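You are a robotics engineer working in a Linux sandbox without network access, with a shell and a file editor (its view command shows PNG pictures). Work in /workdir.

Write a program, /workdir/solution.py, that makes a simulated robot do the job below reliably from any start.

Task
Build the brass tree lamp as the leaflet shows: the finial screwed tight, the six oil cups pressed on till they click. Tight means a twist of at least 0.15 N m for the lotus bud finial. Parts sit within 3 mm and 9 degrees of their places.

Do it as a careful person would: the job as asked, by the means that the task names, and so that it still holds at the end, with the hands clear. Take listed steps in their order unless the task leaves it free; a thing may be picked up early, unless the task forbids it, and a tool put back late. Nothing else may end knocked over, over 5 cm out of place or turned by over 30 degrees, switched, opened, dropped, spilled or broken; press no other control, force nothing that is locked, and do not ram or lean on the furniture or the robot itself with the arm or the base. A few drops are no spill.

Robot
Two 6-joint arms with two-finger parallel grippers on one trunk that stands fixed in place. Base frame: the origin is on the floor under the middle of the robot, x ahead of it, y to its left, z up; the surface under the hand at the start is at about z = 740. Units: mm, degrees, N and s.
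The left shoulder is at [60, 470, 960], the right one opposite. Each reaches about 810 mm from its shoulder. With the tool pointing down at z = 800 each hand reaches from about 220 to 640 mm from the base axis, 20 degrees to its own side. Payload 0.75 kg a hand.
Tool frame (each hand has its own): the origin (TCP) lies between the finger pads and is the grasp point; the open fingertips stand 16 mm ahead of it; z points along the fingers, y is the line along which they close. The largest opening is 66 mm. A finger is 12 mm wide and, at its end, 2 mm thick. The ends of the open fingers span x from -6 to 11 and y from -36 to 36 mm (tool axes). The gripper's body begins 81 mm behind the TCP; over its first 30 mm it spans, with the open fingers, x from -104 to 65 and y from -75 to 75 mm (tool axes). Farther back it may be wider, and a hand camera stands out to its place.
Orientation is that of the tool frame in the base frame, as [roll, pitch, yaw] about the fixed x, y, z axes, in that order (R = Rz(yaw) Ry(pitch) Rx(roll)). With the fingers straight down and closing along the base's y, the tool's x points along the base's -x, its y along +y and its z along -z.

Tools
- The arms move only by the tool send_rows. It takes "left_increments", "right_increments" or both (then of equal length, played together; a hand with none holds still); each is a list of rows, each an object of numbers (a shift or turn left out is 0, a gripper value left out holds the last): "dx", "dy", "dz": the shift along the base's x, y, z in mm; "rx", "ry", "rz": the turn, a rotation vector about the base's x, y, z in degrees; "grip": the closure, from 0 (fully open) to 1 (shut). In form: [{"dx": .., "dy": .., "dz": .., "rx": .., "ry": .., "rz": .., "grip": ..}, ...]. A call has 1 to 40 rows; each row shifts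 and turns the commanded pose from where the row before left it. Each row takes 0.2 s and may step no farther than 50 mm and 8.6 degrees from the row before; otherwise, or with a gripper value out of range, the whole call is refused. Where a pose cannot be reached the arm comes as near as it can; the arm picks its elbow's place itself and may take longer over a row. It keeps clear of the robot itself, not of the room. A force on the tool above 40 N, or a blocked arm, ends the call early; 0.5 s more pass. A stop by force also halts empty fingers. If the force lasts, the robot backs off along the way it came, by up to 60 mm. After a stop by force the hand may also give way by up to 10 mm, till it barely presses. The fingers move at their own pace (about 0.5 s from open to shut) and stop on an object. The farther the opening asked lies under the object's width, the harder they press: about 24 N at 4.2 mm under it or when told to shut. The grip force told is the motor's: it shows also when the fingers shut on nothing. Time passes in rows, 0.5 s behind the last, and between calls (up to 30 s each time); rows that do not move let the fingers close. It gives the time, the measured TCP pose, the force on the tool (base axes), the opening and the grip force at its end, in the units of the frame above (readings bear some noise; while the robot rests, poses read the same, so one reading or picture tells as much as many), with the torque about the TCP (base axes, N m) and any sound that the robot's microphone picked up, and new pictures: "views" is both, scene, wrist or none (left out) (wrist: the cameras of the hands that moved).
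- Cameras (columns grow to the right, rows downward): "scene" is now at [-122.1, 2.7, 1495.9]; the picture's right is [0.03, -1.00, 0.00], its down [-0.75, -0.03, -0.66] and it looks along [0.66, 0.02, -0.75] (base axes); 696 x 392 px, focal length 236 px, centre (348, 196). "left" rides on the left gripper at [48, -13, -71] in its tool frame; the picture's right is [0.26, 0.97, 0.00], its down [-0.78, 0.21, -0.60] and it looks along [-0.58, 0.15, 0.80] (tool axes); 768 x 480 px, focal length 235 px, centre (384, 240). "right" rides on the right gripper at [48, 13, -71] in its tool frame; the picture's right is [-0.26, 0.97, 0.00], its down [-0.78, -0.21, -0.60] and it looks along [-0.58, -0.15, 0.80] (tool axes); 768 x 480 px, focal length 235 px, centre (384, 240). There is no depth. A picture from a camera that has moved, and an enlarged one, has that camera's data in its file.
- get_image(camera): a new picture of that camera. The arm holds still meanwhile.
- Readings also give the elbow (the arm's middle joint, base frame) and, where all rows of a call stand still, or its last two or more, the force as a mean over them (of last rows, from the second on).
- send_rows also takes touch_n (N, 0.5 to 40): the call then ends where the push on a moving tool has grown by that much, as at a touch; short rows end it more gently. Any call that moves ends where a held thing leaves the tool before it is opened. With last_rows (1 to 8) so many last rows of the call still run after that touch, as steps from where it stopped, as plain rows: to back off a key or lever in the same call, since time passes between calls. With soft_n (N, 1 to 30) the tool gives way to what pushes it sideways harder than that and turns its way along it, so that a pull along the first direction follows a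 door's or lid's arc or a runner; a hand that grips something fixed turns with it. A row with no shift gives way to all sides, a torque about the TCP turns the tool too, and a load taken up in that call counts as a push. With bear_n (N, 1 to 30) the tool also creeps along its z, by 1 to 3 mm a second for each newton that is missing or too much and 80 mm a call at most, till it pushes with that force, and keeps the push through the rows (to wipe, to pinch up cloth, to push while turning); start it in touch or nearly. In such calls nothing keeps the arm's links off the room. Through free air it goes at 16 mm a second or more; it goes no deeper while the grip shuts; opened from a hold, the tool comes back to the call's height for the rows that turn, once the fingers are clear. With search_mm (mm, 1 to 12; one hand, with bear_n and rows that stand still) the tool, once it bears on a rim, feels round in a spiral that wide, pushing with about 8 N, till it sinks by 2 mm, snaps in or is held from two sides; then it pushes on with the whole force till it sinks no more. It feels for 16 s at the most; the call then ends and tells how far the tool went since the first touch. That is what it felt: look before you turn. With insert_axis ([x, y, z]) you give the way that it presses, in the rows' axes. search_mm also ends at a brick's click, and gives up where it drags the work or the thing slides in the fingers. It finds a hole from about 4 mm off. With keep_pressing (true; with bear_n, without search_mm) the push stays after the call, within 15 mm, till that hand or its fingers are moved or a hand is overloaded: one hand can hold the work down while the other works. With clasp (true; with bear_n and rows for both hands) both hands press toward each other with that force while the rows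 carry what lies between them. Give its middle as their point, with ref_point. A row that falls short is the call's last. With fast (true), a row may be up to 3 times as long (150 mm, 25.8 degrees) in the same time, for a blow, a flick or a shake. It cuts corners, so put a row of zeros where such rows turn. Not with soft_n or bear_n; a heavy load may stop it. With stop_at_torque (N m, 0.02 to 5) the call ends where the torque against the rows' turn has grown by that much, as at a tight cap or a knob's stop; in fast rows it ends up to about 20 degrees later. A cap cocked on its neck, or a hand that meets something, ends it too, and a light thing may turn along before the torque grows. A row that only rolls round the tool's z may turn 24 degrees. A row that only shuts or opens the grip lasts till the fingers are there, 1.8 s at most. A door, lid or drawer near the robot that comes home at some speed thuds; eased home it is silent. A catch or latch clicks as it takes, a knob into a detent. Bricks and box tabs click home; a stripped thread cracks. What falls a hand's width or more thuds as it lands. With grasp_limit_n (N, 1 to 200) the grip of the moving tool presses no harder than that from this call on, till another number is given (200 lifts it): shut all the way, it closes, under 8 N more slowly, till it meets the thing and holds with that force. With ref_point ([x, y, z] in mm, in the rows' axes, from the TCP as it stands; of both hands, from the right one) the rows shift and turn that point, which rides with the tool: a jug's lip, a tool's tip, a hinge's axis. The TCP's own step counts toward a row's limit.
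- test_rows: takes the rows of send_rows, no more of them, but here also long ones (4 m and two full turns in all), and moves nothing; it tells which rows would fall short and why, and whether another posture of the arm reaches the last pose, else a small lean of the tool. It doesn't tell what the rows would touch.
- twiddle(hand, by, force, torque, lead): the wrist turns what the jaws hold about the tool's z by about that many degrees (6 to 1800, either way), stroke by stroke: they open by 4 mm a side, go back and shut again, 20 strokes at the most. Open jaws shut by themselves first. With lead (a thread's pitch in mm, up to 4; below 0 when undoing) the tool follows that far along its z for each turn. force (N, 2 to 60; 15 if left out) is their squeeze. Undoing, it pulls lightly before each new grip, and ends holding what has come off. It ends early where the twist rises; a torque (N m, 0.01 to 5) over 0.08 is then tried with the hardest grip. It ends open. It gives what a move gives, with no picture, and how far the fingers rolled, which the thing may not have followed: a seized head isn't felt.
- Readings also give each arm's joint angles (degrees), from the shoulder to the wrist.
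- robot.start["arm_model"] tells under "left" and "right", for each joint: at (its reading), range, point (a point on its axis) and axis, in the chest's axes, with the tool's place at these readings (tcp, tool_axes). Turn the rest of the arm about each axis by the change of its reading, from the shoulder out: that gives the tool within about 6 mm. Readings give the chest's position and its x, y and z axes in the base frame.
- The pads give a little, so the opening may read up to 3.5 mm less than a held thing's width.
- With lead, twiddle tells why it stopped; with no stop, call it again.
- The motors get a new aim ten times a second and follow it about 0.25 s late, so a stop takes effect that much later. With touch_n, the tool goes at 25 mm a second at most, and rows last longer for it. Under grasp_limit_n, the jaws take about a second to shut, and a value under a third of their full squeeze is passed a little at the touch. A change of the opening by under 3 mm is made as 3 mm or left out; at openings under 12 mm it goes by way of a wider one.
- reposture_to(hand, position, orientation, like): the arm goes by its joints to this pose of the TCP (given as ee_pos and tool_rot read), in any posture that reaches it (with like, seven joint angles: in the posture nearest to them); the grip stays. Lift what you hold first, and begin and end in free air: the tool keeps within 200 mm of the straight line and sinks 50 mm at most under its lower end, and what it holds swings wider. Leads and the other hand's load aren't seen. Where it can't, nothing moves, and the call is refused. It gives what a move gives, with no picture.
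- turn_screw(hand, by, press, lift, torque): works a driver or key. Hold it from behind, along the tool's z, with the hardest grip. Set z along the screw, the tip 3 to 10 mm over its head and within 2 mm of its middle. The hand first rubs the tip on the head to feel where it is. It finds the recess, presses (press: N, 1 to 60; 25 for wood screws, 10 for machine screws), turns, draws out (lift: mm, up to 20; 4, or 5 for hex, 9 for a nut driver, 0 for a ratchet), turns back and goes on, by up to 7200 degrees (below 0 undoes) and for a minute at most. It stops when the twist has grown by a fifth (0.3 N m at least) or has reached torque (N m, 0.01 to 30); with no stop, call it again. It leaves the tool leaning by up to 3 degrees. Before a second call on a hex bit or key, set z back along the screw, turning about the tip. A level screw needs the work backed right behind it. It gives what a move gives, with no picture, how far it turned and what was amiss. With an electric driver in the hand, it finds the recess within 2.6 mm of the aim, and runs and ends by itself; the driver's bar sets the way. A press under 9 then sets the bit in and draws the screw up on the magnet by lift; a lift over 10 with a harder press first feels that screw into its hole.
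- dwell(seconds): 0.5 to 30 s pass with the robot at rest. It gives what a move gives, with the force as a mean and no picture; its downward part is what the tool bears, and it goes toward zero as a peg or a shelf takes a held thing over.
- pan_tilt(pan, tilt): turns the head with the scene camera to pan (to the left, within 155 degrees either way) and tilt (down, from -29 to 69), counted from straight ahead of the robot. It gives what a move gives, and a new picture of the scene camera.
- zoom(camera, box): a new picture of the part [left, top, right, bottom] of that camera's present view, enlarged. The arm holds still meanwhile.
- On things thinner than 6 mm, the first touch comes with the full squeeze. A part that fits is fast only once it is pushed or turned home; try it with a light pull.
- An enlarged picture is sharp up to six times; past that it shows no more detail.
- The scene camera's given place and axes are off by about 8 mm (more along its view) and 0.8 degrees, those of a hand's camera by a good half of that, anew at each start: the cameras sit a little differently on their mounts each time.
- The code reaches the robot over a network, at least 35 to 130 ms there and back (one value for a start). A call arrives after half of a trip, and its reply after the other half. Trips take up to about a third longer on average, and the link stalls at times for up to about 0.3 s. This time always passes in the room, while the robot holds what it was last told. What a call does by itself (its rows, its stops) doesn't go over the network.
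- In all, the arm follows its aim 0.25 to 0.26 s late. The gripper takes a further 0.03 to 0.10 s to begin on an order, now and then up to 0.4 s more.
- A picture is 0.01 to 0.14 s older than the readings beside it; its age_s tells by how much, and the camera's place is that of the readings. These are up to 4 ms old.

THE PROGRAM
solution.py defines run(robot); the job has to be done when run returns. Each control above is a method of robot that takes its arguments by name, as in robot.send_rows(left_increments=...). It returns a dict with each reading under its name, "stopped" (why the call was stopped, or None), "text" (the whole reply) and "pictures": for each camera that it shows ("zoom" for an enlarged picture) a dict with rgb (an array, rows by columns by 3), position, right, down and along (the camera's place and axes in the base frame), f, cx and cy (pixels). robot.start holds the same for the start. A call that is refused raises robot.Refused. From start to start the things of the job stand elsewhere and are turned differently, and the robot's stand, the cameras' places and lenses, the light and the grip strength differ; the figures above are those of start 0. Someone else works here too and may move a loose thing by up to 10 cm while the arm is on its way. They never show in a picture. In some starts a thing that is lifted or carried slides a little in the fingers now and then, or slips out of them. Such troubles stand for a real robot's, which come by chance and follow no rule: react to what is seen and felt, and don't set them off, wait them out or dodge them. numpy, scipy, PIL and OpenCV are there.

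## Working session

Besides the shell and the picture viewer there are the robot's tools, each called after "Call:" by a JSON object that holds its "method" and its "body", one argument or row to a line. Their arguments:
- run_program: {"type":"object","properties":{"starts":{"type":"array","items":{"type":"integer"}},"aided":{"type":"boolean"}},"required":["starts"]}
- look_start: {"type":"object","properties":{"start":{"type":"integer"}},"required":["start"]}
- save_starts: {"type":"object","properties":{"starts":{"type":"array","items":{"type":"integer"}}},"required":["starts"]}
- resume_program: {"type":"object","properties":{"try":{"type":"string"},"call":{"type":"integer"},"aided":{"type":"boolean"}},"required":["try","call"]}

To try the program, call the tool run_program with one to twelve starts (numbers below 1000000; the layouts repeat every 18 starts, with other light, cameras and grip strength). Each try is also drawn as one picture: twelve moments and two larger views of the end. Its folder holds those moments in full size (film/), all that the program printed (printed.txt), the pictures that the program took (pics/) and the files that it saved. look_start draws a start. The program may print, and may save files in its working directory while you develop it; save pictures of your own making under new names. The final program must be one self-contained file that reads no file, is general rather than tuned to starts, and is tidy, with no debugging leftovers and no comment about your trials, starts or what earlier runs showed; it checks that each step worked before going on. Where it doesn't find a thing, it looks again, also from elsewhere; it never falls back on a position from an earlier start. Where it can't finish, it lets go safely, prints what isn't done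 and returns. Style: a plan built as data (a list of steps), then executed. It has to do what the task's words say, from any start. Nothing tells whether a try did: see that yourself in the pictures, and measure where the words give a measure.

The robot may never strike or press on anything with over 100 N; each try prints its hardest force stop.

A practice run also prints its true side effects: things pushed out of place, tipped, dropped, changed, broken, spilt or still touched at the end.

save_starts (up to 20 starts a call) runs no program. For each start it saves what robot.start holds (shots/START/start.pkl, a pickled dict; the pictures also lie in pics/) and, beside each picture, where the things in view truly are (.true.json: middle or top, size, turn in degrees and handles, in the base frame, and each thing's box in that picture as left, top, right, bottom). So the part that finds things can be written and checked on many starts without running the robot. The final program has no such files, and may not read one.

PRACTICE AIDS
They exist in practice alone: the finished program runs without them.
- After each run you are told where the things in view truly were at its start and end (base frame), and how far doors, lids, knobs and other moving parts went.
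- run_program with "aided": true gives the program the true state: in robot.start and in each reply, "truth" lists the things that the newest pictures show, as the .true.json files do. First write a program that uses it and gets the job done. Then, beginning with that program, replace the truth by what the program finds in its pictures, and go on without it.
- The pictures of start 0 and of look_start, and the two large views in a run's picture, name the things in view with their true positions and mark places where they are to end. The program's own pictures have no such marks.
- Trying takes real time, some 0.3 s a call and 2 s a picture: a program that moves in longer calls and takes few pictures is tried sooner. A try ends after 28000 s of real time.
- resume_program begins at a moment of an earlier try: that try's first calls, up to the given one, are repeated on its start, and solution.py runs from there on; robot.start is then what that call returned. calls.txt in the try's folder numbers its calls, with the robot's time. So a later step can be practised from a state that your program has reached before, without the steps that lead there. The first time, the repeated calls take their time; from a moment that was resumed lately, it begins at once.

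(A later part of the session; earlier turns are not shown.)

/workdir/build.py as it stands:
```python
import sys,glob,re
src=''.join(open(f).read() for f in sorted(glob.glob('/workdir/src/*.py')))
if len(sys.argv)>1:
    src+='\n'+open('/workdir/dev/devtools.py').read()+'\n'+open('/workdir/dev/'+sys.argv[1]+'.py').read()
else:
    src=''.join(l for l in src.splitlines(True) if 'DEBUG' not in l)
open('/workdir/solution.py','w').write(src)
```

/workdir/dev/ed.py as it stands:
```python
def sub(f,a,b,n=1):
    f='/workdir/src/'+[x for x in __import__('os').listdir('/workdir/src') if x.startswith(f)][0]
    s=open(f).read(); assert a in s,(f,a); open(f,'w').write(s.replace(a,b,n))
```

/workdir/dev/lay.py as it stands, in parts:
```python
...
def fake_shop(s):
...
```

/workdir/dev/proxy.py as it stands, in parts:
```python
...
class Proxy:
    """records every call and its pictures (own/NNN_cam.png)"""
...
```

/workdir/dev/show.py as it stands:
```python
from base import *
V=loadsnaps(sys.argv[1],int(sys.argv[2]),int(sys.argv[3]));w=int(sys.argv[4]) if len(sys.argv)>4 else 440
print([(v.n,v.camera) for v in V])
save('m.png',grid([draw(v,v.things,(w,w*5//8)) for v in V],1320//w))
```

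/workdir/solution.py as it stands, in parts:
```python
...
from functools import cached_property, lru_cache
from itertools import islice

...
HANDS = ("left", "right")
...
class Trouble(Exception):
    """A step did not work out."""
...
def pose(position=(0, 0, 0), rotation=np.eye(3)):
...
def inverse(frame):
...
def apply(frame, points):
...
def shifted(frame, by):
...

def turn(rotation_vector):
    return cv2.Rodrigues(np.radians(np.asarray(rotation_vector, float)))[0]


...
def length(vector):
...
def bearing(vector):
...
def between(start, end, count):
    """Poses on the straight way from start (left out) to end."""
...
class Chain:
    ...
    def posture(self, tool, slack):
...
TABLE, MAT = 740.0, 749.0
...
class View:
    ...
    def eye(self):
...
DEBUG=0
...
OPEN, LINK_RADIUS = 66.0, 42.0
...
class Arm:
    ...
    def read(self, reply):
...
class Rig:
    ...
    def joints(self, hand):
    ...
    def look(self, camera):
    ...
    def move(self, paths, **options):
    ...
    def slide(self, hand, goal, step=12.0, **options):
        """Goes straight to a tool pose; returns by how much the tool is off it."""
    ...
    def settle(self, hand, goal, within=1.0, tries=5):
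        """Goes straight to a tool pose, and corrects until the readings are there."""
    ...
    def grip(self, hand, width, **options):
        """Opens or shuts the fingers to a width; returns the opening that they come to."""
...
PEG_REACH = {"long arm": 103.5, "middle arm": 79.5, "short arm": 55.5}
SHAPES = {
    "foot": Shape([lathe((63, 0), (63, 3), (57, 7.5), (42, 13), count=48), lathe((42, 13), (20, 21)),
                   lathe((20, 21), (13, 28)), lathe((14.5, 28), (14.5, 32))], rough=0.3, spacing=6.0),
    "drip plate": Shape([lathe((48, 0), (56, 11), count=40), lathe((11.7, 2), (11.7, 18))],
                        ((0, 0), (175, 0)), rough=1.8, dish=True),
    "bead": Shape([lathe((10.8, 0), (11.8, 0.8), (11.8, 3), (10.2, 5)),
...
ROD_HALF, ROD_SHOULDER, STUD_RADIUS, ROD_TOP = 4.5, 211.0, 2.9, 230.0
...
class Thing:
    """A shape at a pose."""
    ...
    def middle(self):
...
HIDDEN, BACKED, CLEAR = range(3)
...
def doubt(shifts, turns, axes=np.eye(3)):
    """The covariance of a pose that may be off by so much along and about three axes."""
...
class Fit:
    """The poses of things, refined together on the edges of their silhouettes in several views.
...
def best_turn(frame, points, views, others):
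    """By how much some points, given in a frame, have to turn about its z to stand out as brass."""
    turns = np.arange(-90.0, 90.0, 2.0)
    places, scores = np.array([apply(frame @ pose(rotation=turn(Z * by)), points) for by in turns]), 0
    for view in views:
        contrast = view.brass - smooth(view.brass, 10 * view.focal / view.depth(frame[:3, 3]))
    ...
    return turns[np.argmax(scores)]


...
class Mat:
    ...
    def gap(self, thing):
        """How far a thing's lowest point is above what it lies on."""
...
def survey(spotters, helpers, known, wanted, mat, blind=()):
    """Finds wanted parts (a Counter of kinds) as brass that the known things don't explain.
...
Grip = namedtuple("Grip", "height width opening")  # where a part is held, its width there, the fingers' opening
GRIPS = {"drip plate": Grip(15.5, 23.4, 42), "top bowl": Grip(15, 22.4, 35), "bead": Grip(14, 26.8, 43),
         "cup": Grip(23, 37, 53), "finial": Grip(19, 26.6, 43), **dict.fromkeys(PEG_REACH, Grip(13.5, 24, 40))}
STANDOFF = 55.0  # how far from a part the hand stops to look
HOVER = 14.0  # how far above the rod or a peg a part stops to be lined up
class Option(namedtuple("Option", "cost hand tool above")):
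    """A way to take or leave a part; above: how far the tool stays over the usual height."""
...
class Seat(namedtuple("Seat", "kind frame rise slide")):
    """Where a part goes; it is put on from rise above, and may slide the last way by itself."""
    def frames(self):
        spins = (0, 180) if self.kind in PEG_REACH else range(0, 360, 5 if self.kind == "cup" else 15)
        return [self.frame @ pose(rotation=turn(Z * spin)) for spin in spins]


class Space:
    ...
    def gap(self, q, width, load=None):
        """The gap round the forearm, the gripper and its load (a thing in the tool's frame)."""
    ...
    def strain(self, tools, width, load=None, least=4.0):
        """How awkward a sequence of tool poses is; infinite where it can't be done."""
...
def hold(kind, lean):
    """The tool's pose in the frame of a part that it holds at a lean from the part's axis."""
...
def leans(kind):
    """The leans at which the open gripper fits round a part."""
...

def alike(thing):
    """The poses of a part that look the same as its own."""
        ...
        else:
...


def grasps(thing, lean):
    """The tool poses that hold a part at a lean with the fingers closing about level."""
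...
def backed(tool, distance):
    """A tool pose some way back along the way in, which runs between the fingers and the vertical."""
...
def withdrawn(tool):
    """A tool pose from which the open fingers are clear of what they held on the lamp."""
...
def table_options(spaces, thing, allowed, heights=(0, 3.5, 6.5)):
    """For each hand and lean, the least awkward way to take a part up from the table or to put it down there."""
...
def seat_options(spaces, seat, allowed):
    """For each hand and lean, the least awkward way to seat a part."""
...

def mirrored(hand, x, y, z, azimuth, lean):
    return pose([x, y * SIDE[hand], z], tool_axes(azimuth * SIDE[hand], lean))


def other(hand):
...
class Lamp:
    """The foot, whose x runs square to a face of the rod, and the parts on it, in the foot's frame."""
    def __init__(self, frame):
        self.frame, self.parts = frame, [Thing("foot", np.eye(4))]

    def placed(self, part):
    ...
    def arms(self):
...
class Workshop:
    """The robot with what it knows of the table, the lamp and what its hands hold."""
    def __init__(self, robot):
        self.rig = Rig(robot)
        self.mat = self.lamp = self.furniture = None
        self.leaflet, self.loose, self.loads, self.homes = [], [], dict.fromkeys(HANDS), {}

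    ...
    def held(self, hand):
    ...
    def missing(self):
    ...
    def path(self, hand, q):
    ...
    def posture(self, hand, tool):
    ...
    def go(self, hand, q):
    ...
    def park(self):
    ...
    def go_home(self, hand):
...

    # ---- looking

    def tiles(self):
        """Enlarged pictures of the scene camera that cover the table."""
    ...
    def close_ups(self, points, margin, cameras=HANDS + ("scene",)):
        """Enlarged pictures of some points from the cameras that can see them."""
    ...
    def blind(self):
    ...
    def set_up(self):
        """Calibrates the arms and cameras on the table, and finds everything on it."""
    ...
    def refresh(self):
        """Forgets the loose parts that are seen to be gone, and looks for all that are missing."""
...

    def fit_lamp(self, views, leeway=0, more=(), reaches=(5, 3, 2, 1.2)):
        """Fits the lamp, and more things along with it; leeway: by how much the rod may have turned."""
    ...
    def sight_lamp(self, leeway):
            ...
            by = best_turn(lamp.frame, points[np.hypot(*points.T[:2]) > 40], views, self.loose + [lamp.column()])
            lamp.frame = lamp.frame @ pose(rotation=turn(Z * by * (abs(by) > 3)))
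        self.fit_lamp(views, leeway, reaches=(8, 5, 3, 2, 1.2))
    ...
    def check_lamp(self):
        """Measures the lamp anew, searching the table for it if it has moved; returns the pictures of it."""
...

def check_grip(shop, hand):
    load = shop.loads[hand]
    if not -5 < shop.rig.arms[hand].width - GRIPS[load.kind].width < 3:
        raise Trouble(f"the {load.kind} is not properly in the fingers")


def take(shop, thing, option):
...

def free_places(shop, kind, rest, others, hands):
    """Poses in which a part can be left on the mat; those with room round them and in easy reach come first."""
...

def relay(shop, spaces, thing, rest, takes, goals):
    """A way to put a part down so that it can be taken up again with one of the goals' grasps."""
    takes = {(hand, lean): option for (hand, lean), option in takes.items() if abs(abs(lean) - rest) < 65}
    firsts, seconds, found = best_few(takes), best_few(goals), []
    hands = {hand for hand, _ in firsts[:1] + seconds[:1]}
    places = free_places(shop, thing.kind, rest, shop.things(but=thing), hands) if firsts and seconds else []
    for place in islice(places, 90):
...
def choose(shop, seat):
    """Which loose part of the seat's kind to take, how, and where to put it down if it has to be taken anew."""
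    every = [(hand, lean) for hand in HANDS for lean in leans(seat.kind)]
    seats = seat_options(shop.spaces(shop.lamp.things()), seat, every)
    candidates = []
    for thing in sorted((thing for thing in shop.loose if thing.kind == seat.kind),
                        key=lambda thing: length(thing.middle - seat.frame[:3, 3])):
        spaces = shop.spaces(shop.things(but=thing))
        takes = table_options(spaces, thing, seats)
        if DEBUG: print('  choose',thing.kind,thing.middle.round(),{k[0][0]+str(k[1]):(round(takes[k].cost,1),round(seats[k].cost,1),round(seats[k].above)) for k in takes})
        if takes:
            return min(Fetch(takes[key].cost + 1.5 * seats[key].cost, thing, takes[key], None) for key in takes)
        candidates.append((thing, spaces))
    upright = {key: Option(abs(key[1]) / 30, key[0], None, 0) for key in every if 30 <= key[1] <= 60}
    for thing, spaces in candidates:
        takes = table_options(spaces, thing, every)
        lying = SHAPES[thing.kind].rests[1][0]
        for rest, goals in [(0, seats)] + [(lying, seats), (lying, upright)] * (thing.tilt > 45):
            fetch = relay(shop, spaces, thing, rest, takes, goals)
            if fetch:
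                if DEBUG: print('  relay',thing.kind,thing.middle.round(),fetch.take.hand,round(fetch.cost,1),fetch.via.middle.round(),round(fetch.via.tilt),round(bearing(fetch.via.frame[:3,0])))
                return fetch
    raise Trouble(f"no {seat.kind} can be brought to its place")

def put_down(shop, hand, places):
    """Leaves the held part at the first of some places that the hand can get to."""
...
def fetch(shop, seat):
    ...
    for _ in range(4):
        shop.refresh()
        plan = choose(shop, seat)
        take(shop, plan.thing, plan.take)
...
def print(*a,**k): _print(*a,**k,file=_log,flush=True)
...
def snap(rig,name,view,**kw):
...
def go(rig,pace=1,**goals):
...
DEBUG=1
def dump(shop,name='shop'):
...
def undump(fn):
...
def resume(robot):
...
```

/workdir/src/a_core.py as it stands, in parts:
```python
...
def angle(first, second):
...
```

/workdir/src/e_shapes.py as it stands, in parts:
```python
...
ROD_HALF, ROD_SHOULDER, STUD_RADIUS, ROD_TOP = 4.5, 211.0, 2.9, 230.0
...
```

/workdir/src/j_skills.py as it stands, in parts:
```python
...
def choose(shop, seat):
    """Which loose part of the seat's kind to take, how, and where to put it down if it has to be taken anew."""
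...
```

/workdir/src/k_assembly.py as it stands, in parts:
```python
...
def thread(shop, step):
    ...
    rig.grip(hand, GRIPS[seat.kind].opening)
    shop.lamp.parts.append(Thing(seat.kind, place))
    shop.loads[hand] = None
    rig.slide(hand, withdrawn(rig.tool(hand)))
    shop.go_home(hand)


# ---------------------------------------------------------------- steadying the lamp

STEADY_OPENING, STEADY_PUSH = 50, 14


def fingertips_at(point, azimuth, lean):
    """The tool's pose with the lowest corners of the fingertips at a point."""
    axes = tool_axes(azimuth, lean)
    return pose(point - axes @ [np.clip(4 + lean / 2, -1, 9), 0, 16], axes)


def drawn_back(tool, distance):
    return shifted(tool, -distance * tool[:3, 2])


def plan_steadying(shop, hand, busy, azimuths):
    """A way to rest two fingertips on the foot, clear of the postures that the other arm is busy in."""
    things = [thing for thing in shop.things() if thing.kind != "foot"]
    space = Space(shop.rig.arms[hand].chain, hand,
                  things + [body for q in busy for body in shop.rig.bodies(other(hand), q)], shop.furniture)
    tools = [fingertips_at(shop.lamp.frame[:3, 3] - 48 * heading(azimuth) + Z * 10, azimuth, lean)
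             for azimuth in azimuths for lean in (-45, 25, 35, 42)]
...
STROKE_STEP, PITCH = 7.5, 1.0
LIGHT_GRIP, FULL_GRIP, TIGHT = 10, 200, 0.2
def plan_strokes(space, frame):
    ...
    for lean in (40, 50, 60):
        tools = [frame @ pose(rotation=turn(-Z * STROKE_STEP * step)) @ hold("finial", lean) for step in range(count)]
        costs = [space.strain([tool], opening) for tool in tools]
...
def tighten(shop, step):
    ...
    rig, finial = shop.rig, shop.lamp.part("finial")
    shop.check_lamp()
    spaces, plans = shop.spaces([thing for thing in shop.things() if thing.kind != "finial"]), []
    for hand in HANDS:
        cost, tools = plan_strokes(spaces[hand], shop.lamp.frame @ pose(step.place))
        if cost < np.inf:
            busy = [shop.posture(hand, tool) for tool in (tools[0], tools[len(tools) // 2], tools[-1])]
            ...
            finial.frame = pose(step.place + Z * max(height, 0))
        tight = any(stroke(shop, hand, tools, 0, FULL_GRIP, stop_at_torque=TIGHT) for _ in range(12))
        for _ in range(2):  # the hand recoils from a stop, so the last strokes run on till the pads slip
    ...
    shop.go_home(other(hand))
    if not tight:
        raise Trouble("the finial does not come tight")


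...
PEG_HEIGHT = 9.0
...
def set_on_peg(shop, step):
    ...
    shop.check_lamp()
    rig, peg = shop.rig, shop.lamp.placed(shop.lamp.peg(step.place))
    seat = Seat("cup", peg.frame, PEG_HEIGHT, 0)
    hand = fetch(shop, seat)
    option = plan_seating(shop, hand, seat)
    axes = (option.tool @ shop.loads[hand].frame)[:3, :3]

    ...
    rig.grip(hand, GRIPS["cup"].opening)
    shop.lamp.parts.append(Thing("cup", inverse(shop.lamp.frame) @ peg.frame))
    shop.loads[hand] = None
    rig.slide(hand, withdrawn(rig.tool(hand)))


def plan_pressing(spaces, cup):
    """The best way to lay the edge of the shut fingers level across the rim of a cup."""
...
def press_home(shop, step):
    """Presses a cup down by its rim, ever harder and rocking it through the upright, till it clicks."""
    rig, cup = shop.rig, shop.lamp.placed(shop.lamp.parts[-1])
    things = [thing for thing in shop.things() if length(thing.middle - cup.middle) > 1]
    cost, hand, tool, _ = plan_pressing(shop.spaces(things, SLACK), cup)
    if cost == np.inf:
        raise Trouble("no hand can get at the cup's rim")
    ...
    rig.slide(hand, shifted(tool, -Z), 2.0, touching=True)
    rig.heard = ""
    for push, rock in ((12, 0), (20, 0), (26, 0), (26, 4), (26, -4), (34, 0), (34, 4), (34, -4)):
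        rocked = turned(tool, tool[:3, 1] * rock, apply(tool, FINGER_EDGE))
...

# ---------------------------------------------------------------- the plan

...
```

```bash
cd /workdir && python3 - <<'E'
import sys,re;sys.path.insert(0,'dev')
from ed import sub
# ---- plan moves to its own file
s=open('src/k_assembly.py').read()
s=s[:s.index('# ---------------------------------------------------------------- the plan')].rstrip()+'\n'
open('src/k_assembly.py','w').write(s)
open('src/l_plan.py','w').write('''

# ---------------------------------------------------------------- getting ready

def foreseen(frame, until):
    """The lamp as it will stand when a step of the plan begins."""
    lamp = Lamp(frame)
    lamp.parts += [step.part() for step in PLAN[:PLAN.index(until)] if step.skill in (THREAD, SET_ON_PEG)]
    return lamp


def trouble_with_cups(shop, frame):
    """How awkward the cups will be to press if the lamp stands at a pose."""
    return sum(min(plan_pressing(shop.spaces(lamp.things()), lamp.placed(step.part())).cost, 20)
               for step in PLAN if step.skill is SET_ON_PEG for lamp in [foreseen(frame, step)])


def turn_foot(shop, step):
    """Turns the foot a little by its rod, if a cup's place would else be hard to reach behind the lamp."""
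    rig, frame, opening = shop.rig, shop.lamp.frame, GRIPS["rod"].opening
    by = min((0, 12, -12, 22, -22), key=lambda by: trouble_with_cups(shop, spun(frame, by)) + abs(by) / 12)
    if DEBUG: print('  turn',by)
    if by == 0:
        return
    spaces, options = shop.spaces([thing for thing in shop.things() if thing.kind != "rod"]), []
    for hand, lean, face in product(HANDS, (25, 40, 55, 70), range(0, 360, 90)):
        tools = [spun(frame, face + part) @ hold("rod", lean) for part in np.linspace(0, by, 8)]
        cost = spaces[hand].strain([withdrawn(tools[0]), tools[0], tools[-1], withdrawn(tools[-1])], opening)
        options.append(Option(cost, hand, tools, 0))
    cost, hand, tools, _ = min(options)
    if cost == np.inf:
        raise Trouble("neither hand can turn the foot")
    shop.go(hand, shop.posture(hand, withdrawn(tools[0])))
    shop.sight_lamp(0)
    if length((shop.lamp.frame - frame)[:3, 3]) > 4:
        raise Trouble("the foot is not where it was")
    rig.settle(hand, tools[0])
    if abs(rig.grip(hand, 0) - GRIPS["rod"].width) > 4:
        raise Trouble("the rod is not properly in the fingers")
    rig.move({hand: [shop.posture(hand, tool) for tool in tools]}, touching=True, rest=2)
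    rig.grip(hand, opening)
    shop.lamp.frame = spun(frame, by)
    rig.slide(hand, withdrawn(tools[-1]))
    shop.go_home(hand)


def sight_foot(shop, step):
    """The foot's turn is measured anew; the job is tried however far the foot has followed."""
    shop.sight_lamp(30)
    return True


def in_the_way(shop):
    """The loose parts that could not be taken once the lamp has grown, each with what will then be round it."""
    for thing in shop.loose:
        step = [step for step in PLAN if step.kind == thing.kind and step.skill in (THREAD, SET_ON_PEG)][-1]
        lamp = foreseen(shop.lamp.frame, step)
        later = [other_thing for other_thing in shop.loose if other_thing.kind not in (part.kind for part in lamp.parts)]
        things = lamp.things() + [other_thing for other_thing in later if other_thing is not thing]
        if step.kind != "drip plate" and not table_options(shop.spaces(things), thing, all_grasps(thing.kind)):
            yield thing, lamp


def make_room(shop, step):
    """Moves loose parts out from where the lamp's arms will be over them."""
    for thing, lamp in list(in_the_way(shop)):
        others, every = shop.things(but=thing), all_grasps(thing.kind)
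        takes = table_options(shop.spaces(others), thing, every)
        plan = relay(shop, others + lamp.things(), thing, 0, takes, easy_grasps(thing.kind))
        if DEBUG: print('  room',thing.kind,thing.middle.round(),len(takes),plan and plan.via.middle.round())
        if plan:
            take(shop, thing, plan.take)
            put_down(shop, plan.take.hand, [plan.via])
            shop.go_home(plan.take.hand)


def survey_table(shop, step):
    """Whether all that was moved lies where it will be in reach."""
    shop.refresh()
    return not shop.mishap


# ---------------------------------------------------------------- after a mishap

def disengage(shop, hand):
    """Gets a hand out into free air, with its part if it still holds that."""
    rig, tool = shop.rig, shop.rig.tool(hand)
    if shop.loads[hand] and not holds(shop, hand):
        shop.loads[hand] = None
    if shop.loads[hand]:
        place = apply(inverse(shop.lamp.frame), shop.held(hand).frame[:3, 3])
        rise = ROD_TOP + HOVER - place[2] if length(place[:2]) < 15 else 25 if tool[2, 3] < MAT + 260 else 0
        rig.slide(hand, shifted(tool, Z * max(rise, 0)), 6.0, touching=True)
        return
    space = shop.space(hand, shop.things())
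    if space.gap(rig.joints(hand), rig.arms[hand].width) < 12:
        width = rig.grip(hand, min(rig.arms[hand].width + 16, OPEN), grasp_limit_n=FULL_GRIP)
        ways = (withdrawn(tool), backed(tool, 45), drawn_back(tool, 45), shifted(tool, Z * 45))
        rig.slide(hand, min(ways, key=lambda way: space.strain(between(tool, way, 2), width, least=2)), 8.0)


def recover(shop):
    """Frees both hands, leaves what they hold on the mat and takes them home."""
    for _ in range(3):
        try:
            for hand in HANDS:
                disengage(shop, hand)
            for hand in sorted(HANDS, key=lambda hand: bool(shop.loads[hand])):
                if shop.loads[hand]:
                    kind = shop.loads[hand].kind
                    rests = [0] + [SHAPES[kind].rests[1][0]] * (kind in ROLLING)
                    put_down(shop, hand, (place for rest in rests
                                          for place in islice(free_places(shop, kind, rest, shop.things(), [hand]), 150)))
                shop.go_home(hand)
            return
        except Trouble as trouble:
            print("While clearing up:", trouble)


# ---------------------------------------------------------------- the plan

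Skill = namedtuple("Skill", "words act check")
TURN_FOOT = Skill("turn the {} within reach", turn_foot, sight_foot)
MAKE_ROOM = Skill("make room round the {}", make_room, survey_table)
THREAD = Skill("put the {} on the rod", thread, is_on_rod)
TIGHTEN = Skill("screw the {} tight", tighten, is_tight)
SET_ON_PEG = Skill("set a {} on its peg", set_on_peg, is_on_peg)
PRESS_HOME = Skill("press the {} till it clicks", press_home, has_clicked)


class Step(namedtuple("Step", "skill kind place yaw", defaults=((0, 0, 0), 0))):
    """place: of the part's underside in the lamp's frame, whose x points about to the robot's left."""

    def part(self):
        return Thing(self.kind, pose(self.place, turn(Z * self.yaw)))

    def __str__(self):
        return f"{self.skill.words.format(self.kind)} at {self.place}"


CUP_PLACES = ((0, -79.5, 134), (55.5, 0, 176), (-55.5, 0, 176), (0, 79.5, 134), (103.5, 0, 92), (-103.5, 0, 92))
PLAN = [
    Step(TURN_FOOT, "foot"),
    Step(MAKE_ROOM, "foot"),
    Step(THREAD, "drip plate", (0, 0, 32)),
    Step(THREAD, "bead", (0, 0, 50)),
    Step(THREAD, "long arm", (0, 0, 76)),
    Step(THREAD, "bead", (0, 0, 92)),
    Step(THREAD, "middle arm", (0, 0, 118), yaw=90),
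    Step(THREAD, "bead", (0, 0, 134)),
    Step(THREAD, "short arm", (0, 0, 160)),
    Step(THREAD, "bead", (0, 0, 176)),
    Step(THREAD, "top bowl", (0, 0, 202)),
    Step(THREAD, "finial", (0, 0, 224)),
    Step(TIGHTEN, "finial", (0, 0, 218)),
    *(Step(skill, "cup", place) for place in CUP_PLACES for skill in (SET_ON_PEG, PRESS_HOME)),
]
ATTEMPTS = 6


def carry_out(shop, step):
    """Tries a step till its check bears it out; returns whether it did."""
    for _ in range(ATTEMPTS):
        shop.mishap = False
        for action in (step.skill.act, step.skill.check):
            try:
                if action(shop, step):
                    return True
            except Trouble as trouble:
                print(f"Trouble ({step}): {trouble}")
                shop.mishap = True
                recover(shop)
    return False
''')
sub('a','import islice','import islice, product')
sub('a','''def turn(rotation_vector):''','''def spun(frame, by):
    """A pose, turned about its own z."""
    return frame @ pose(rotation=turn(Z * by))


def turn(rotation_vector):''')
sub('f','frame @ pose(rotation=turn(Z * by))','spun(frame, by)')
sub('h','self.frame @ pose(rotation=turn(Z * spin))','spun(self.frame, spin)')
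sub('h','frame @ pose(rotation=turn(Z * spin))','spun(frame, spin)')
sub('i','lamp.frame @ pose(rotation=turn(Z * by * (abs(by) > 3)))','spun(lamp.frame, by if abs(by) > 3 else 0)')
sub('k','frame @ pose(rotation=turn(-Z * STROKE_STEP * step))','spun(frame, -STROKE_STEP * step)')
sub('h','''"finial": Grip(19, 26.6, 43), **dict.fromkeys(PEG_REACH, Grip(13.5, 24, 40))}''','''"finial": Grip(19, 26.6, 43), "rod": Grip(185, 9, 36),
         **dict.fromkeys(PEG_REACH, Grip(13.5, 24, 40))}
ROLLING = ("bead", "cup", "finial")''')
sub('h','''def alike(thing):''','''def all_grasps(kind):
    return [(hand, lean) for hand in HANDS for lean in leans(kind)]


def easy_grasps(kind):
    """The grasps with which an upright part can go almost anywhere, with their costs."""
    return {(hand, lean): Option(abs(lean) / 30, hand, None, 0) for hand, lean in all_grasps(kind) if 30 <= lean <= 60}


def alike(thing):''')
sub('i',"self.mat = self.lamp = self.furniture = None","self.mat = self.lamp = self.furniture = None\n        self.mishap = False")
sub('i','''        self.frame, self.parts = frame, [Thing("foot", np.eye(4))]''','''        self.frame, self.parts, self.tight = frame, [Thing("foot", np.eye(4))], False''')
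sub('i','''    def fit_lamp(self''','''    def look_for(self, kind):
        """Makes sure that a part of a kind is known: looks from the head, and if need be from other places."""
        def known():
            return any(thing.kind == kind for thing in self.loose)

        self.refresh()
        if known():
            return
        self.park()
        self.refresh()
        for numbers, hand in product(LOOKOUTS, HANDS):
            q = self.posture(hand, mirrored(hand, *numbers))
            if not known() and self.space(hand, self.things()).gap(q, OPEN) > 25:
                self.go(hand, q)
                self.loose += survey([self.rig.look(hand)], self.tiles(), self.things(), self.missing(), self.mat,
                                     self.blind())
                self.park()
        for hand in HANDS:
            self.go_home(hand)
        if not known():
            raise Trouble(f"no {kind} is to be seen")

    def fit_lamp(self''')
sub('i','''

def mirrored(''','''LOOKOUTS = ((520, 300, 1020, -60, -15), (380, 400, 1020, -30, -15), (330, 180, 1060, -50, -20))


def mirrored(''')
# ---- skills
sub('j','''def check_grip(shop, hand):
    load = shop.loads[hand]
    if not -5 < shop.rig.arms[hand].width - GRIPS[load.kind].width < 3:
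        raise Trouble(f"the {load.kind} is not properly in the fingers")
''','''def holds(shop, hand):
    return -5 < shop.rig.arms[hand].width - GRIPS[shop.loads[hand].kind].width < 3


def check_grip(shop, hand):
    if not holds(shop, hand):
        raise Trouble(f"the {shop.loads[hand].kind} is not properly in the fingers")
''')
sub('j','''def relay(shop, spaces, thing, rest, takes, goals):
    """A way to put a part down so that it can be taken up again with one of the goals' grasps."""
''','''def relay(shop, others, thing, rest, takes, goals):
    """A way to put a part down among others so that it can be taken up again with one of the goals' grasps."""
    spaces = shop.spaces(others)
''')
sub('j','rest, shop.things(but=thing), hands)','rest, others, hands)')
sub('j','''    every = [(hand, lean) for hand in HANDS for lean in leans(seat.kind)]
    seats = seat_options(shop.spaces(shop.lamp.things()), seat, every)
    candidates = []
    for thing in sorted((thing for thing in shop.loose if thing.kind == seat.kind),
                        key=lambda thing: length(thing.middle - seat.frame[:3, 3])):
        spaces = shop.spaces(shop.things(but=thing))
        takes = table_options(spaces, thing, seats)
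''','''    seats = seat_options(shop.spaces(shop.lamp.things()), seat, all_grasps(seat.kind))
    candidates = sorted((thing for thing in shop.loose if thing.kind == seat.kind),
                        key=lambda thing: length(thing.middle - seat.frame[:3, 3]))
    for thing in candidates:
        takes = table_options(shop.spaces(shop.things(but=thing)), thing, seats)
''')
sub('j','''        candidates.append((thing, spaces))
    upright = {key: Option(abs(key[1]) / 30, key[0], None, 0) for key in every if 30 <= key[1] <= 60}
    for thing, spaces in candidates:
        takes = table_options(spaces, thing, every)
        lying = SHAPES[thing.kind].rests[1][0]
        for rest, goals in [(0, seats)] + [(lying, seats), (lying, upright)] * (thing.tilt > 45):
            fetch = relay(shop, spaces, thing, rest, takes, goals)
            if fetch:
                if DEBUG: print('  relay',thing.kind,thing.middle.round(),fetch.take.hand,round(fetch.cost,1),fetch.via.middle.round(),round(fetch.via.tilt),round(bearing(fetch.via.frame[:3,0])))
                return fetch
''','''    for thing in candidates:
        others, lying = shop.things(but=thing), thing.shape.rests[1][0]
        takes = table_options(shop.spaces(others), thing, all_grasps(thing.kind))
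        for rest, goals in [(0, seats)] + [(lying, seats), (lying, easy_grasps(thing.kind))] * (thing.tilt > 45):
            plan = relay(shop, others, thing, rest, takes, goals)
            if plan:
                if DEBUG: print('  relay',thing.kind,thing.middle.round(),plan.take.hand,round(plan.cost,1),plan.via.middle.round(),round(plan.via.tilt),round(bearing(plan.via.frame[:3,0])))
                return plan
''')
sub('j','''        shop.refresh()
        plan = choose''','''        shop.look_for(seat.kind)
        plan = choose''')
# ---- assembly checks
sub('k','''    shop.lamp.parts.append(Thing(seat.kind, place))
    shop.loads[hand] = None
    rig.slide(hand, withdrawn(rig.tool(hand)))
    shop.go_home(hand)
''','''    shop.loads[hand] = None
    rig.slide(hand, withdrawn(rig.tool(hand)))
    shop.go_home(hand)


def fit_in_place(shop, part, views):
    """Fits a part of the lamp by itself, to tell whether it is there and how high it sits."""
    others = shop.loose + [shop.lamp.placed(other_part) for other_part in shop.lamp.parts if other_part is not part]
    guess = (shop.lamp.placed(part), doubt([1, 1, 3], [1, 1, 3 if part.kind != "top bowl" else 30]))
    fit = Fit([guess], views, others, (4, 2.5, 1.5, 1), least=BACKED)
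    if DEBUG: print('   placed',part.kind,round(fit.support,2),fit.sought,fit.values[:6].round(1));[snap(shop.rig,f'{shop.rig.robot._n}_{v.camera}',v,things=[(part.kind,guess[0].frame)],check=1) for v in views]
    return fit


def is_on_rod(shop, step):
    part = step.part()
    shop.lamp.parts.append(part)
    try:
        fit = fit_in_place(shop, part, shop.check_lamp())
    finally:
        shop.lamp.parts.remove(part)
    if fit.support < (0.5 if shop.mishap else 0.3):
        return False
    shop.lamp.parts.append(part)
    return True
''')
sub('k','''    shop.check_lamp()
    spaces, plans''','''    spaces, plans''')
sub('k','''    if not tight:
        raise Trouble("the finial does not come tight")
''','''

def is_tight(shop, step):
    """Whether the twist has stopped the hand, and the finial is seen to be all the way down."""
    finial = shop.lamp.part("finial")
    fit = fit_in_place(shop, finial, shop.check_lamp())
    finial.frame = shifted(finial.frame, Z * fit.values[2])
    return shop.lamp.tight and fit.support > 0.3 and finial.frame[2, 3] < step.place[2] + 2
''')
sub('k','        tight = any(','        shop.lamp.tight = any(')
sub('k','''    shop.check_lamp()
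    rig, peg = shop.rig, shop.lamp.placed(shop.lamp.peg(step.place))
    seat = Seat("cup", peg.frame, PEG_HEIGHT, 0)
    hand = fetch(shop, seat)
''','''    rig, peg = shop.rig, shop.lamp.placed(shop.lamp.peg(step.place))
    seat = Seat("cup", peg.frame, PEG_HEIGHT, 0)
    hand = fetch(shop, seat)
    rig.heard = ""
''')
sub('k','''    shop.lamp.parts.append(Thing("cup", inverse(shop.lamp.frame) @ peg.frame))
    shop.loads[hand] = None
    rig.slide(hand, withdrawn(rig.tool(hand)))
''','''    shop.loads[hand] = None
    rig.slide(hand, withdrawn(rig.tool(hand)))


def is_on_peg(shop, step):
    cup = Thing("cup", shop.lamp.peg(step.place).frame)
    fit = fit_in_place(shop, cup, shop.close_ups(shop.lamp.placed(cup).middle[None], 34))
    if fit.support < 0.4:
        recover(shop)
        shop.check_lamp()
        return False
    shop.lamp.parts.append(cup)
    return True
''')
sub('k','''    rig.heard = ""
    for push''','''    for push''')
sub('k','''    shop.go_home(hand)
    if "snap" not in rig.heard:
        raise Trouble("the cup does not click")
''','''    shop.go_home(hand)


def has_clicked(shop, step):
    """Whether the click was heard, and the cup is seen to be in its place."""
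    fit = fit_in_place(shop, shop.lamp.parts[-1], shop.check_lamp())
    return "snap" in shop.rig.heard and fit.support > 0.3
''')
sub('k','''    """Presses a cup down by its rim, ever harder and rocking it through the upright, till it clicks."""
    rig, cup = shop.rig, shop.lamp.placed(shop.lamp.parts[-1])
''','''    """Presses a cup down by its rim, ever harder and rocking it through the upright, till it clicks."""
    rig, cup = shop.rig, shop.lamp.placed(shop.lamp.parts[-1])
    if "snap" in rig.heard:
        return shop.go_homes()
''')
sub('i','''    # ---- looking
''','''    def go_homes(self):
        for hand in HANDS:
            self.go_home(hand)

    # ---- looking
''')
sub('i','''        for hand in HANDS:
            self.go_home(hand)
        if not known''','''        self.go_homes()
        if not known''')
sub('k','''    shop.go_home(hand)
    shop.go_home(other(hand))
''','''    shop.go_homes()
''')
E
cat > dev/exp7.py <<'E'
def run(robot):
    rs=open('/workdir/dev/resume.txt').read().split()
    if rs:
        shop=undump(f'/workdir/runs/{rs[0]}/shop{rs[1]}.pkl');shop.rig.robot=Proxy(robot);first=int(rs[-1]);shop.rig.robot._n=shop.n;shop.mishap=False;shop.check_lamp()
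    else:
        shop=Workshop(Proxy(robot));shop.set_up();first=0
        pickle.dump((shop.rig.calibration.joints,shop.rig.calibration.mounts),open('cal.pkl','wb'))
    for i,step in list(enumerate(PLAN))[first:]:
        shop.n=shop.rig.robot._n;dump(shop,f'shop{i}');print('STEP',i,step,'call',shop.rig.robot._n,'cpu',round(time.process_time()))
        if not carry_out(shop,step): print('GAVE UP');recover(shop);return
    shop.n=shop.rig.robot._n;dump(shop,f'shop{i+1}');print('END call',shop.rig.robot._n,'cpu',round(time.process_time()))
E
echo "029_start5 11 13" > dev/resume.txt; python3 build.py exp7; python3 -m pyflakes solution.py 2>&1 | head
```

```text
python3.13: No module named pyflakes
```

Call:
{"method": "resume_program", "body": {
  "try": "029_start5",
  "call": 820,
  "aided": true
}}

```text
start 5: the program ran to its end; ended at 1550 s after 398 calls; force stops 0; side effects: none; picture: runs/033_start5/film.png
truly, at the start (base frame, mm): tree lamp foot middle [529.0, 3.0, 864.0], turned -111.0 degrees; brass drip plate middle [590.0, -155.0, 758.0], turned -90.0 degrees; brass spacer bead middle [579.0, 367.0, 762.0], turned 76.0 degrees; long cross arm middle [510.0, 145.0, 761.0], turned 0.0 degrees; brass spacer bead middle [454.0, 306.0, 762.0], turned -139.0 degrees; middle cross arm middle [525.0, 215.0, 761.0], turned 0.0 degrees; brass spacer bead middle [497.0, 360.0, 762.0], turned -101.0 degrees; short cross arm middle [605.0, 294.0, 761.0], turned 179.0 degrees; brass spacer bead middle [349.0, 269.0, 762.0], turned 77.0 degrees; brass top bowl middle [584.0, -285.0, 757.0], turned 18.0 degrees; lotus bud finial middle [584.0, -368.0, 762.0], turned -72.0 degrees; brass oil cup middle [416.0, -393.0, 755.0], turned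 0.0 degrees; brass oil cup middle [466.0, -262.0, 762.0], turned 42.0 degrees; brass oil cup middle [473.0, -402.0, 754.0], turned -101.0 degrees; brass oil cup middle [468.0, -189.0, 762.0], turned -30.0 degrees; brass oil cup middle [389.0, -17.0, 762.0], turned -154.0 degrees
truly, at the end (base frame, mm): tree lamp foot middle [527.0, 5.0, 864.0], turned -115.0 degrees; brass drip plate middle [527.0, 5.0, 790.0], turned 13.0 degrees; brass spacer bead middle [526.0, 6.0, 896.0], turned -18.0 degrees; long cross arm middle [526.0, 5.0, 837.0], turned 65.0 degrees; brass spacer bead middle [526.0, 5.0, 812.0], turned -29.0 degrees; middle cross arm middle [527.0, 5.0, 879.0], turned -26.0 degrees; brass spacer bead middle [526.0, 5.0, 938.0], turned -2.0 degrees; short cross arm middle [527.0, 5.0, 921.0], turned -116.0 degrees; brass spacer bead middle [527.0, 5.0, 854.0], turned 116.0 degrees; brass top bowl middle [526.0, 5.0, 959.0], turned 81.0 degrees; lotus bud finial middle [527.0, 5.0, 990.0], turned 126.0 degrees; brass oil cup middle [482.0, -89.0, 854.0], turned 124.0 degrees; brass oil cup middle [455.0, 41.0, 896.0], turned 89.0 degrees; brass oil cup middle [571.0, 99.0, 854.0], turned -42.0 degrees; brass oil cup middle [599.0, -31.0, 896.0], turned -67.0 degrees; brass oil cup middle [552.0, 55.0, 938.0], turned 106.0 degrees
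```

```bash
cd /workdir; ./lg 033 200 | grep -v "closely\|gripped\|choose\|slide\|lamp \|arms\|sight" | tail -70
```

```text
STEP 13 set a cup on its peg at (0, -79.5, 134) call 823 cpu 1
 T [([598.0, -31.0, 901.0], 0), ([527.0, 5.0, 864.0], 0)] (6, ([-0.4, -0.1, 4.9]))
 T [([598.0, -31.0, 898.0], 0), ([527.0, 5.0, 864.0], 0)] (2, ([-0.4, 0. , 1.3]))
 placed cup 0.82 [220.] [-0. 0.1 0.5 -0.2 0.1 -0.4]
STEP 14 press the cup till it clicks at (0, -79.5, 134) call 867 cpu 4
 press right 1.3450633283064986 80.0 [ 26.42 59.02 52. 93.04 53.49 -108.83]
 T [([599.0, -31.0, 897.0], 1), ([527.0, 5.0, 864.0], 0)] (12, 0, ([ 1. , -0.4, 1.6]), ([ 0.5, 0.3, -0.4]), [2.0, -1.8, 13.5], '', None)
 T [([599.0, -31.0, 896.0], 1), ([527.0, 5.0, 864.0], 0)] (20, 0, ([ 0.8, -0.5, 1. ]), ([ 0.2, 0.1, -0.4]), [4.9, 1.2, 17.7], 'snap', None)
 placed cup 0.78 [177.] [ 0.1 -0.3 -0.3 0.2 0.4 -0.2]
STEP 15 set a cup on its peg at (55.5, 0, 176) call 882 cpu 5
 T [([552.0, 55.0, 946.0], 2), ([527.0, 5.0, 864.0], 0)] (6, ([ 0. , -0.4, 8. ]))
 T [([551.0, 56.0, 943.0], 2), ([527.0, 5.0, 864.0], 0)] (2, ([-0.3, 0.2, 4.6]))
 T [([551.0, 55.0, 939.0], 0), ([527.0, 5.0, 864.0], 0)] (-1, ([-0.4, -1.1, 1. ]))
 placed cup 0.79 [149.] [-1.1 -0.2 0.5 0.5 0.1 0.1]
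STEP 16 press the cup till it clicks at (55.5, 0, 176) call 928 cpu 12
 press left 3.180959088401144 80.0 [ -32.37 35.87 88.76 -127.7 35.25 138.62]
 T [([552.0, 55.0, 939.0], 1), ([527.0, 5.0, 864.0], 0)] (12, 0, ([-0.4, 0.4, 0.2]), ([0.3, 0.2, 0.3]), [1.8, -0.8, 12.3], '', None)
 T [([551.0, 56.0, 938.0], 1), ([527.0, 5.0, 864.0], 0)] (20, 0, ([-0.8, 1. , -0.5]), ([0.6, 0.1, 0.2]), [5.6, -5.3, 17.3], 'snap', None)
 placed cup 0.78 [140.] [-0.2 0. -0.6 0.2 0.2 -0.2]
STEP 17 set a cup on its peg at (-55.5, 0, 176) call 946 cpu 13
 T [([527.0, 5.0, 864.0], 0)] (6, ([-0. , -0.9, 6.7]))
 T [([527.0, 5.0, 864.0], 0)] (2, ([ 0.1, -0.8, 3.1]))
 T [([527.0, 5.0, 864.0], 0)] (-1, ([ 0.8, -0.3, 1.1]))
 placed cup 0.77 [191.] [-0.3 0.1 0.8 0.6 0.2 -0.1]
STEP 18 press the cup till it clicks at (-55.5, 0, 176) call 993 cpu 18
 press left 1.8047203943242591 80.0 [ -63.33 54.25 53.04 88.6 58.87 -104.25]
 T [([527.0, 5.0, 864.0], 0)] (12, 0, ([-0.8, 0.1, 0.4]), ([ 0. , -0.1, -0.3]), [2.0, -3.8, 12.4], '', None)
 T [([527.0, 5.0, 864.0], 0)] (20, 0, ([-1. , 0.4, -0.5]), ([-0.1, 0.2, -0.2]), [5.0, -6.2, 17.4], 'snap', None)
 placed cup 0.83 [199.] [ 0. 0.4 -0.5 -0. -0. 0.1]
STEP 19 set a cup on its peg at (0, 79.5, 134) call 1011 cpu 21
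 T [([456.0, 41.0, 903.0], 0), ([527.0, 5.0, 864.0], 0)] (6, ([-0. , -0.1, 6.6]))
 T [([456.0, 40.0, 898.0], 0), ([527.0, 5.0, 864.0], 0)] (2, ([-0.3, -0.2, 2.4]))
 placed cup 0.82 [149.] [-0.5 0.3 0.5 -0. -0.2 0.1]
STEP 20 press the cup till it clicks at (0, 79.5, 134) call 1052 cpu 31
 press left 1.2907779007746005 80.0 [ -66.19 53.25 63.72 82.31 83.01 -116.25]
 T [([455.0, 41.0, 897.0], 1), ([527.0, 5.0, 864.0], 0)] (12, 0, ([ 0.4, -1.1, 0.5]), ([-0.4, 0.3, 0. ]), [3.4, -4.6, 8.4], '', None)
 T [([455.0, 41.0, 897.0], 1), ([526.0, 5.0, 864.0], 0)] (20, 0, ([-0.6, -0.3, 0.4]), ([-0.4, -0.3, -0.3]), [5.7, -7.5, 13.5], '', None)
 T [([455.0, 41.0, 896.0], 1), ([526.0, 5.0, 864.0], 0)] (26, 0, ([-0.6, 0.3, -0.5]), ([-0.3, 0.1, -0.2]), [4.1, -3.6, 21.4], 'snap', None)
 placed cup 0.78 [194.] [-0.2 0.1 -0. -0.2 -0.1 -0.2]
STEP 21 set a cup on its peg at (103.5, 0, 92) call 1073 cpu 33
 relay cup [ 472. -403. 754.] right 3.6 [385. -95. 763.] 0 0
 T [([571.0, 99.0, 859.0], 0), ([526.0, 5.0, 864.0], 0)] (6, ([-0.5, 0.2, 4.1]))
 T [([571.0, 99.0, 856.0], 1), ([526.0, 5.0, 864.0], 0)] (2, ([ 0.6, -0.2, 1.3]))
 placed cup 0.84 [189.] [-0.3 0.3 1.4 -0. -0.4 0. ]
STEP 22 press the cup till it clicks at (103.5, 0, 92) call 1147 cpu 49
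 press left 1.3449014675255249 80.0 [-19.65 57.88 63.28 -91.41 68.08 119.69]
 T [([571.0, 99.0, 855.0], 1), ([527.0, 5.0, 864.0], 0)] (12, 0, ([0. , 0.5, 0.3]), ([ 0.2, -0.2, 0.4]), [4.4, -2.0, 12.9], '', None)
 T [([571.0, 99.0, 854.0], 1), ([527.0, 5.0, 864.0], 0)] (20, 0, ([-1.2, 0.9, -0.2]), ([ 0.5, -0.4, 0.2]), [6.7, -4.1, 14.0], 'snap', None)
 placed cup 0.82 [169.] [-0.5 -0. 0.2 -0.3 -0.3 0.1]
STEP 23 set a cup on its peg at (-103.5, 0, 92) call 1162 cpu 50
 T [([482.0, -89.0, 859.0], 1), ([527.0, 5.0, 864.0], 0)] (6, ([-0.3, -0.8, 4.3]))
 T [([482.0, -88.0, 856.0], 1), ([527.0, 5.0, 864.0], 0)] (2, ([ 0. , -0. , 0.8]))
 placed cup 0.83 [148.] [-0.3 0. 0.4 0.1 -0.1 -0.2]
STEP 24 press the cup till it clicks at (-103.5, 0, 92) call 1203 cpu 57
 press right 1.3404414300735903 80.0 [ 22.72 57.59 63.85 80.79 85.88 -121.23]
 T [([482.0, -89.0, 855.0], 1), ([527.0, 5.0, 864.0], 0)] (12, 0, ([1.4, 0.5, 1. ]), ([-0.1, 0.2, -0.4]), [2.7, 0.4, 15.8], '', None)
 T [([482.0, -89.0, 854.0], 1), ([526.0, 5.0, 864.0], 0)] (20, 0, ([ 0.2, -0.2, -0.1]), ([-0.1, -0.3, -0.4]), [9.0, 8.2, 15.9], 'snap', None)
 placed cup 0.78 [205.] [-0.5 -0.2 -0.6 -0.2 0.1 0. ]
END call 1218 cpu 59
```

```bash
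cd /workdir
ls runs/033_start5/film | tail -3; python3 - <<'E'
import cv2,glob
f=sorted(glob.glob('/workdir/runs/033_start5/v_121*_*.pkl'));print(f)
E
python3 dev/show.py 033 1217 1218 440; cat > dev/t7.py <<'E'
from lay import *
import base
for s in map(int,sys.argv[1:]):
  t0=time.time();shop=fake_shop(s);f0=shop.lamp.frame;f0=shop.lamp.frame=pose(f0[:3,3],turn(Z*(45+(bearing(f0[:3,0])-45)%90)));out=[]
  by=min((0,12,-12,22,-22),key=lambda by:trouble_with_cups(shop,spun(f0,by))+abs(by)/12);shop.lamp.frame=spun(f0,by);out.append(f'turn{by} {time.time()-t0:.0f}s')
  for thing,lamp in list(in_the_way(shop)):
    others=shop.things(but=thing);takes=table_options(shop.spaces(others),thing,all_grasps(thing.kind))
    p=relay(shop,others+lamp.things(),thing,0,takes,easy_grasps(thing.kind));out.append(f'ROOM[{thing.kind},{len(takes)},{bool(p)}]')
    if p: shop.loose.remove(thing);shop.loose.append(p.via)
  for st in PLAN:
    if st.skill not in(THREAD,SET_ON_PEG): continue
    k,h=st.kind,st.place[2]
    if k=='cup' and not any(t.kind=='cup' for t in shop.loose): continue
    seat=Seat(k,shop.lamp.frame@st.part().frame,*((9,0) if k=='cup' else (ROD_TOP-h,max(ROD_SHOULDER-25-h,0))));o=k.split()[0][:2]+':'
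    try:
      for i in range(4):
        f=choose(shop,seat);shop.loose.remove(f.thing);o+=f"{f.take.hand[0]}{angle(-f.take.tool[:3,2],f.thing.frame[:3,2]):.0f}"+('^' if f.take.above else '')+('(%.0f)'%f.cost if f.cost>7 else '')
        if f.via is None: break
        shop.loose.append(f.via);o+='>'
    except Trouble as e: o+='FAIL'
    out.append(o);shop.lamp.parts.append(st.part())
  print(s,'%.0fs'%(time.time()-t0),' '.join(out),flush=True)
E
cd dev; export OMP_NUM_THREADS=1 OPENBLAS_NUM_THREADS=1; (python3 t7.py 0 1 2 3 4 5 6 7 8 > /tmp/a.txt 2>&1 &  python3 t7.py 9 10 11 12 13 14 15 16 17 > /tmp/b.txt 2>&1; wait); cat /tmp/a.txt /tmp/b.txt
```

```text
09_1475s.png
10_1525s.png
11_1550s.png
['/workdir/runs/033_start5/v_1218_left.pkl', '/workdir/runs/033_start5/v_1218_right.pkl', '/workdir/runs/033_start5/v_1218_scene.pkl']
[(1218, 'right'), (1218, 'scene'), (1218, 'left')]
0 63s turn0 7s ROOM[short arm,4,True] dr:r60 be:l60 lo:l45 be:l40 mi:l40 be:l40 sh:l0 be:l0 to:r20(7)>l0 fi:l70 cu:l40 cu:l0 cu:r50 cu:r40 cu:r0>l20
1 44s turn12 6s dr:r60 be:r60 lo:l45 be:l40 mi:l50 be:l40 sh:l50 be:l40 to:r0(8)>l35 fi:r80 cu:l60 cu:l20 cu:r60 cu:r20 cu:r0>l20
2 51s turn12 7s ROOM[cup,0,False] dr:r60 be:l60 lo:l45 be:l40 mi:l40 be:l40 sh:l30 be:l40 to:r35 fi:r60 cu:l70 cu:r10>l40 cu:r40 cu:r40 cu:FAIL cu:FAIL
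3 49s turn0 7s dr:r60 be:l60 lo:l45 be:l40 mi:l30 be:l40 sh:l20 be:l50 to:r35 fi:r90 cu:r60 cu:l10 cu:r20 cu:l40 cu:r0>l20
4 47s turn12 7s dr:r60 be:l60 lo:l45 be:l40 mi:l40 be:l40 sh:l20 be:l40 to:r35 fi:r80 cu:l60 cu:l30 cu:r30 cu:r40 cu:r100>l40
5 37s turn0 6s dr:r60 be:l60 lo:l0(7)>r45 be:l40 mi:l40 be:l40 sh:l10(8)>r40 be:l60 to:r35 fi:r80 cu:r60 cu:l50 cu:r30 cu:r40^ cu:r40>l30
6 46s turn0 7s dr:r60 be:l40 lo:l0(8)>r45 be:l40 mi:l0>r30 be:l40 sh:l60 be:l60 to:r10 fi:r80 cu:r60 cu:l40 cu:r10 cu:r40 cu:r60
7 61s turn0 8s dr:r60 be:l60 lo:l45 be:l40 mi:l40^(7) be:l40 sh:l0 be:l10 to:r35 fi:r80 cu:l30 cu:l20 cu:r50 cu:r20 cu:r0>l20
8 49s turn-12 8s dr:r60 be:l60 lo:l45 be:l40 mi:l30 be:l40 sh:l40 be:l40 to:r35 fi:r50 cu:r60 cu:l70^(11) cu:r20 cu:r20 cu:r60^(8)>l20
9 54s turn0 8s dr:r60 be:r40 lo:r45 be:r40 mi:l0^(9)>r30 be:l50 sh:l60 be:l60 to:r0 fi:r120>l80 cu:r40 cu:l50 cu:r0 cu:r40 cu:r50
10 55s turn0 8s dr:r60 be:l60 lo:l40(7)>r40 be:l40 mi:l40 be:l40 sh:l40(8)>r40 be:l60 to:r20 fi:r80 cu:r40 cu:r40>l60 cu:r10 cu:r40 cu:FAIL cu:r40
11 50s turn-12 7s dr:r60 be:r40 lo:l45 be:l40 mi:l30 be:l40 sh:l40 be:l40 to:r35 fi:r60 cu:r60 cu:l10 cu:r20 cu:r40 cu:r20>l20
12 44s turn-12 6s dr:r60 be:r60 lo:l20(8)>r45 be:r40 mi:l10^(10)>r30 be:r40 sh:l60 be:l60 to:r10 fi:r80 cu:r60 cu:r20(7) cu:r10 cu:r40 cu:r60>l30
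13 57s turn0 7s dr:r60 be:l40 lo:l40(7) be:l40 mi:l40 be:l40 sh:l10 be:l40 to:r0>l10 fi:r90 cu:l60 cu:l10 cu:r40 cu:r40 cu:r10>l20
14 46s turn0 6s dr:r60 be:r50(7) lo:r45 be:r40 mi:l10(8)>r30 be:r40 sh:l40(7)>r10 be:l60(7) to:r0 fi:r80 cu:r60 cu:l60 cu:r10 cu:r40 cu:r40
15 40s turn-22 6s dr:r60 be:r60 lo:r45 be:l40 mi:l40 be:l40 sh:l20(8)>r40 be:l60 to:r35 fi:r80 cu:r60 cu:r10>l50 cu:r20 cu:r30 cu:r10>l30
16 85s turn0 8s dr:r60 be:l50 lo:l45 be:l40 mi:l30 be:l20 sh:l20 be:l10 to:r20 fi:r90 cu:r60 cu:FAIL cu:r20 cu:r20 cu:r30>l60 cu:r30
17 38s turn-22 6s ROOM[short arm,0,False] dr:r60 be:l60 lo:l0(7)>r45 be:l60 mi:l50 be:l60 sh:FAIL be:l60 to:r35 fi:r80 cu:r60 cu:l60 cu:r20 cu:r40 cu:r10>l30
```

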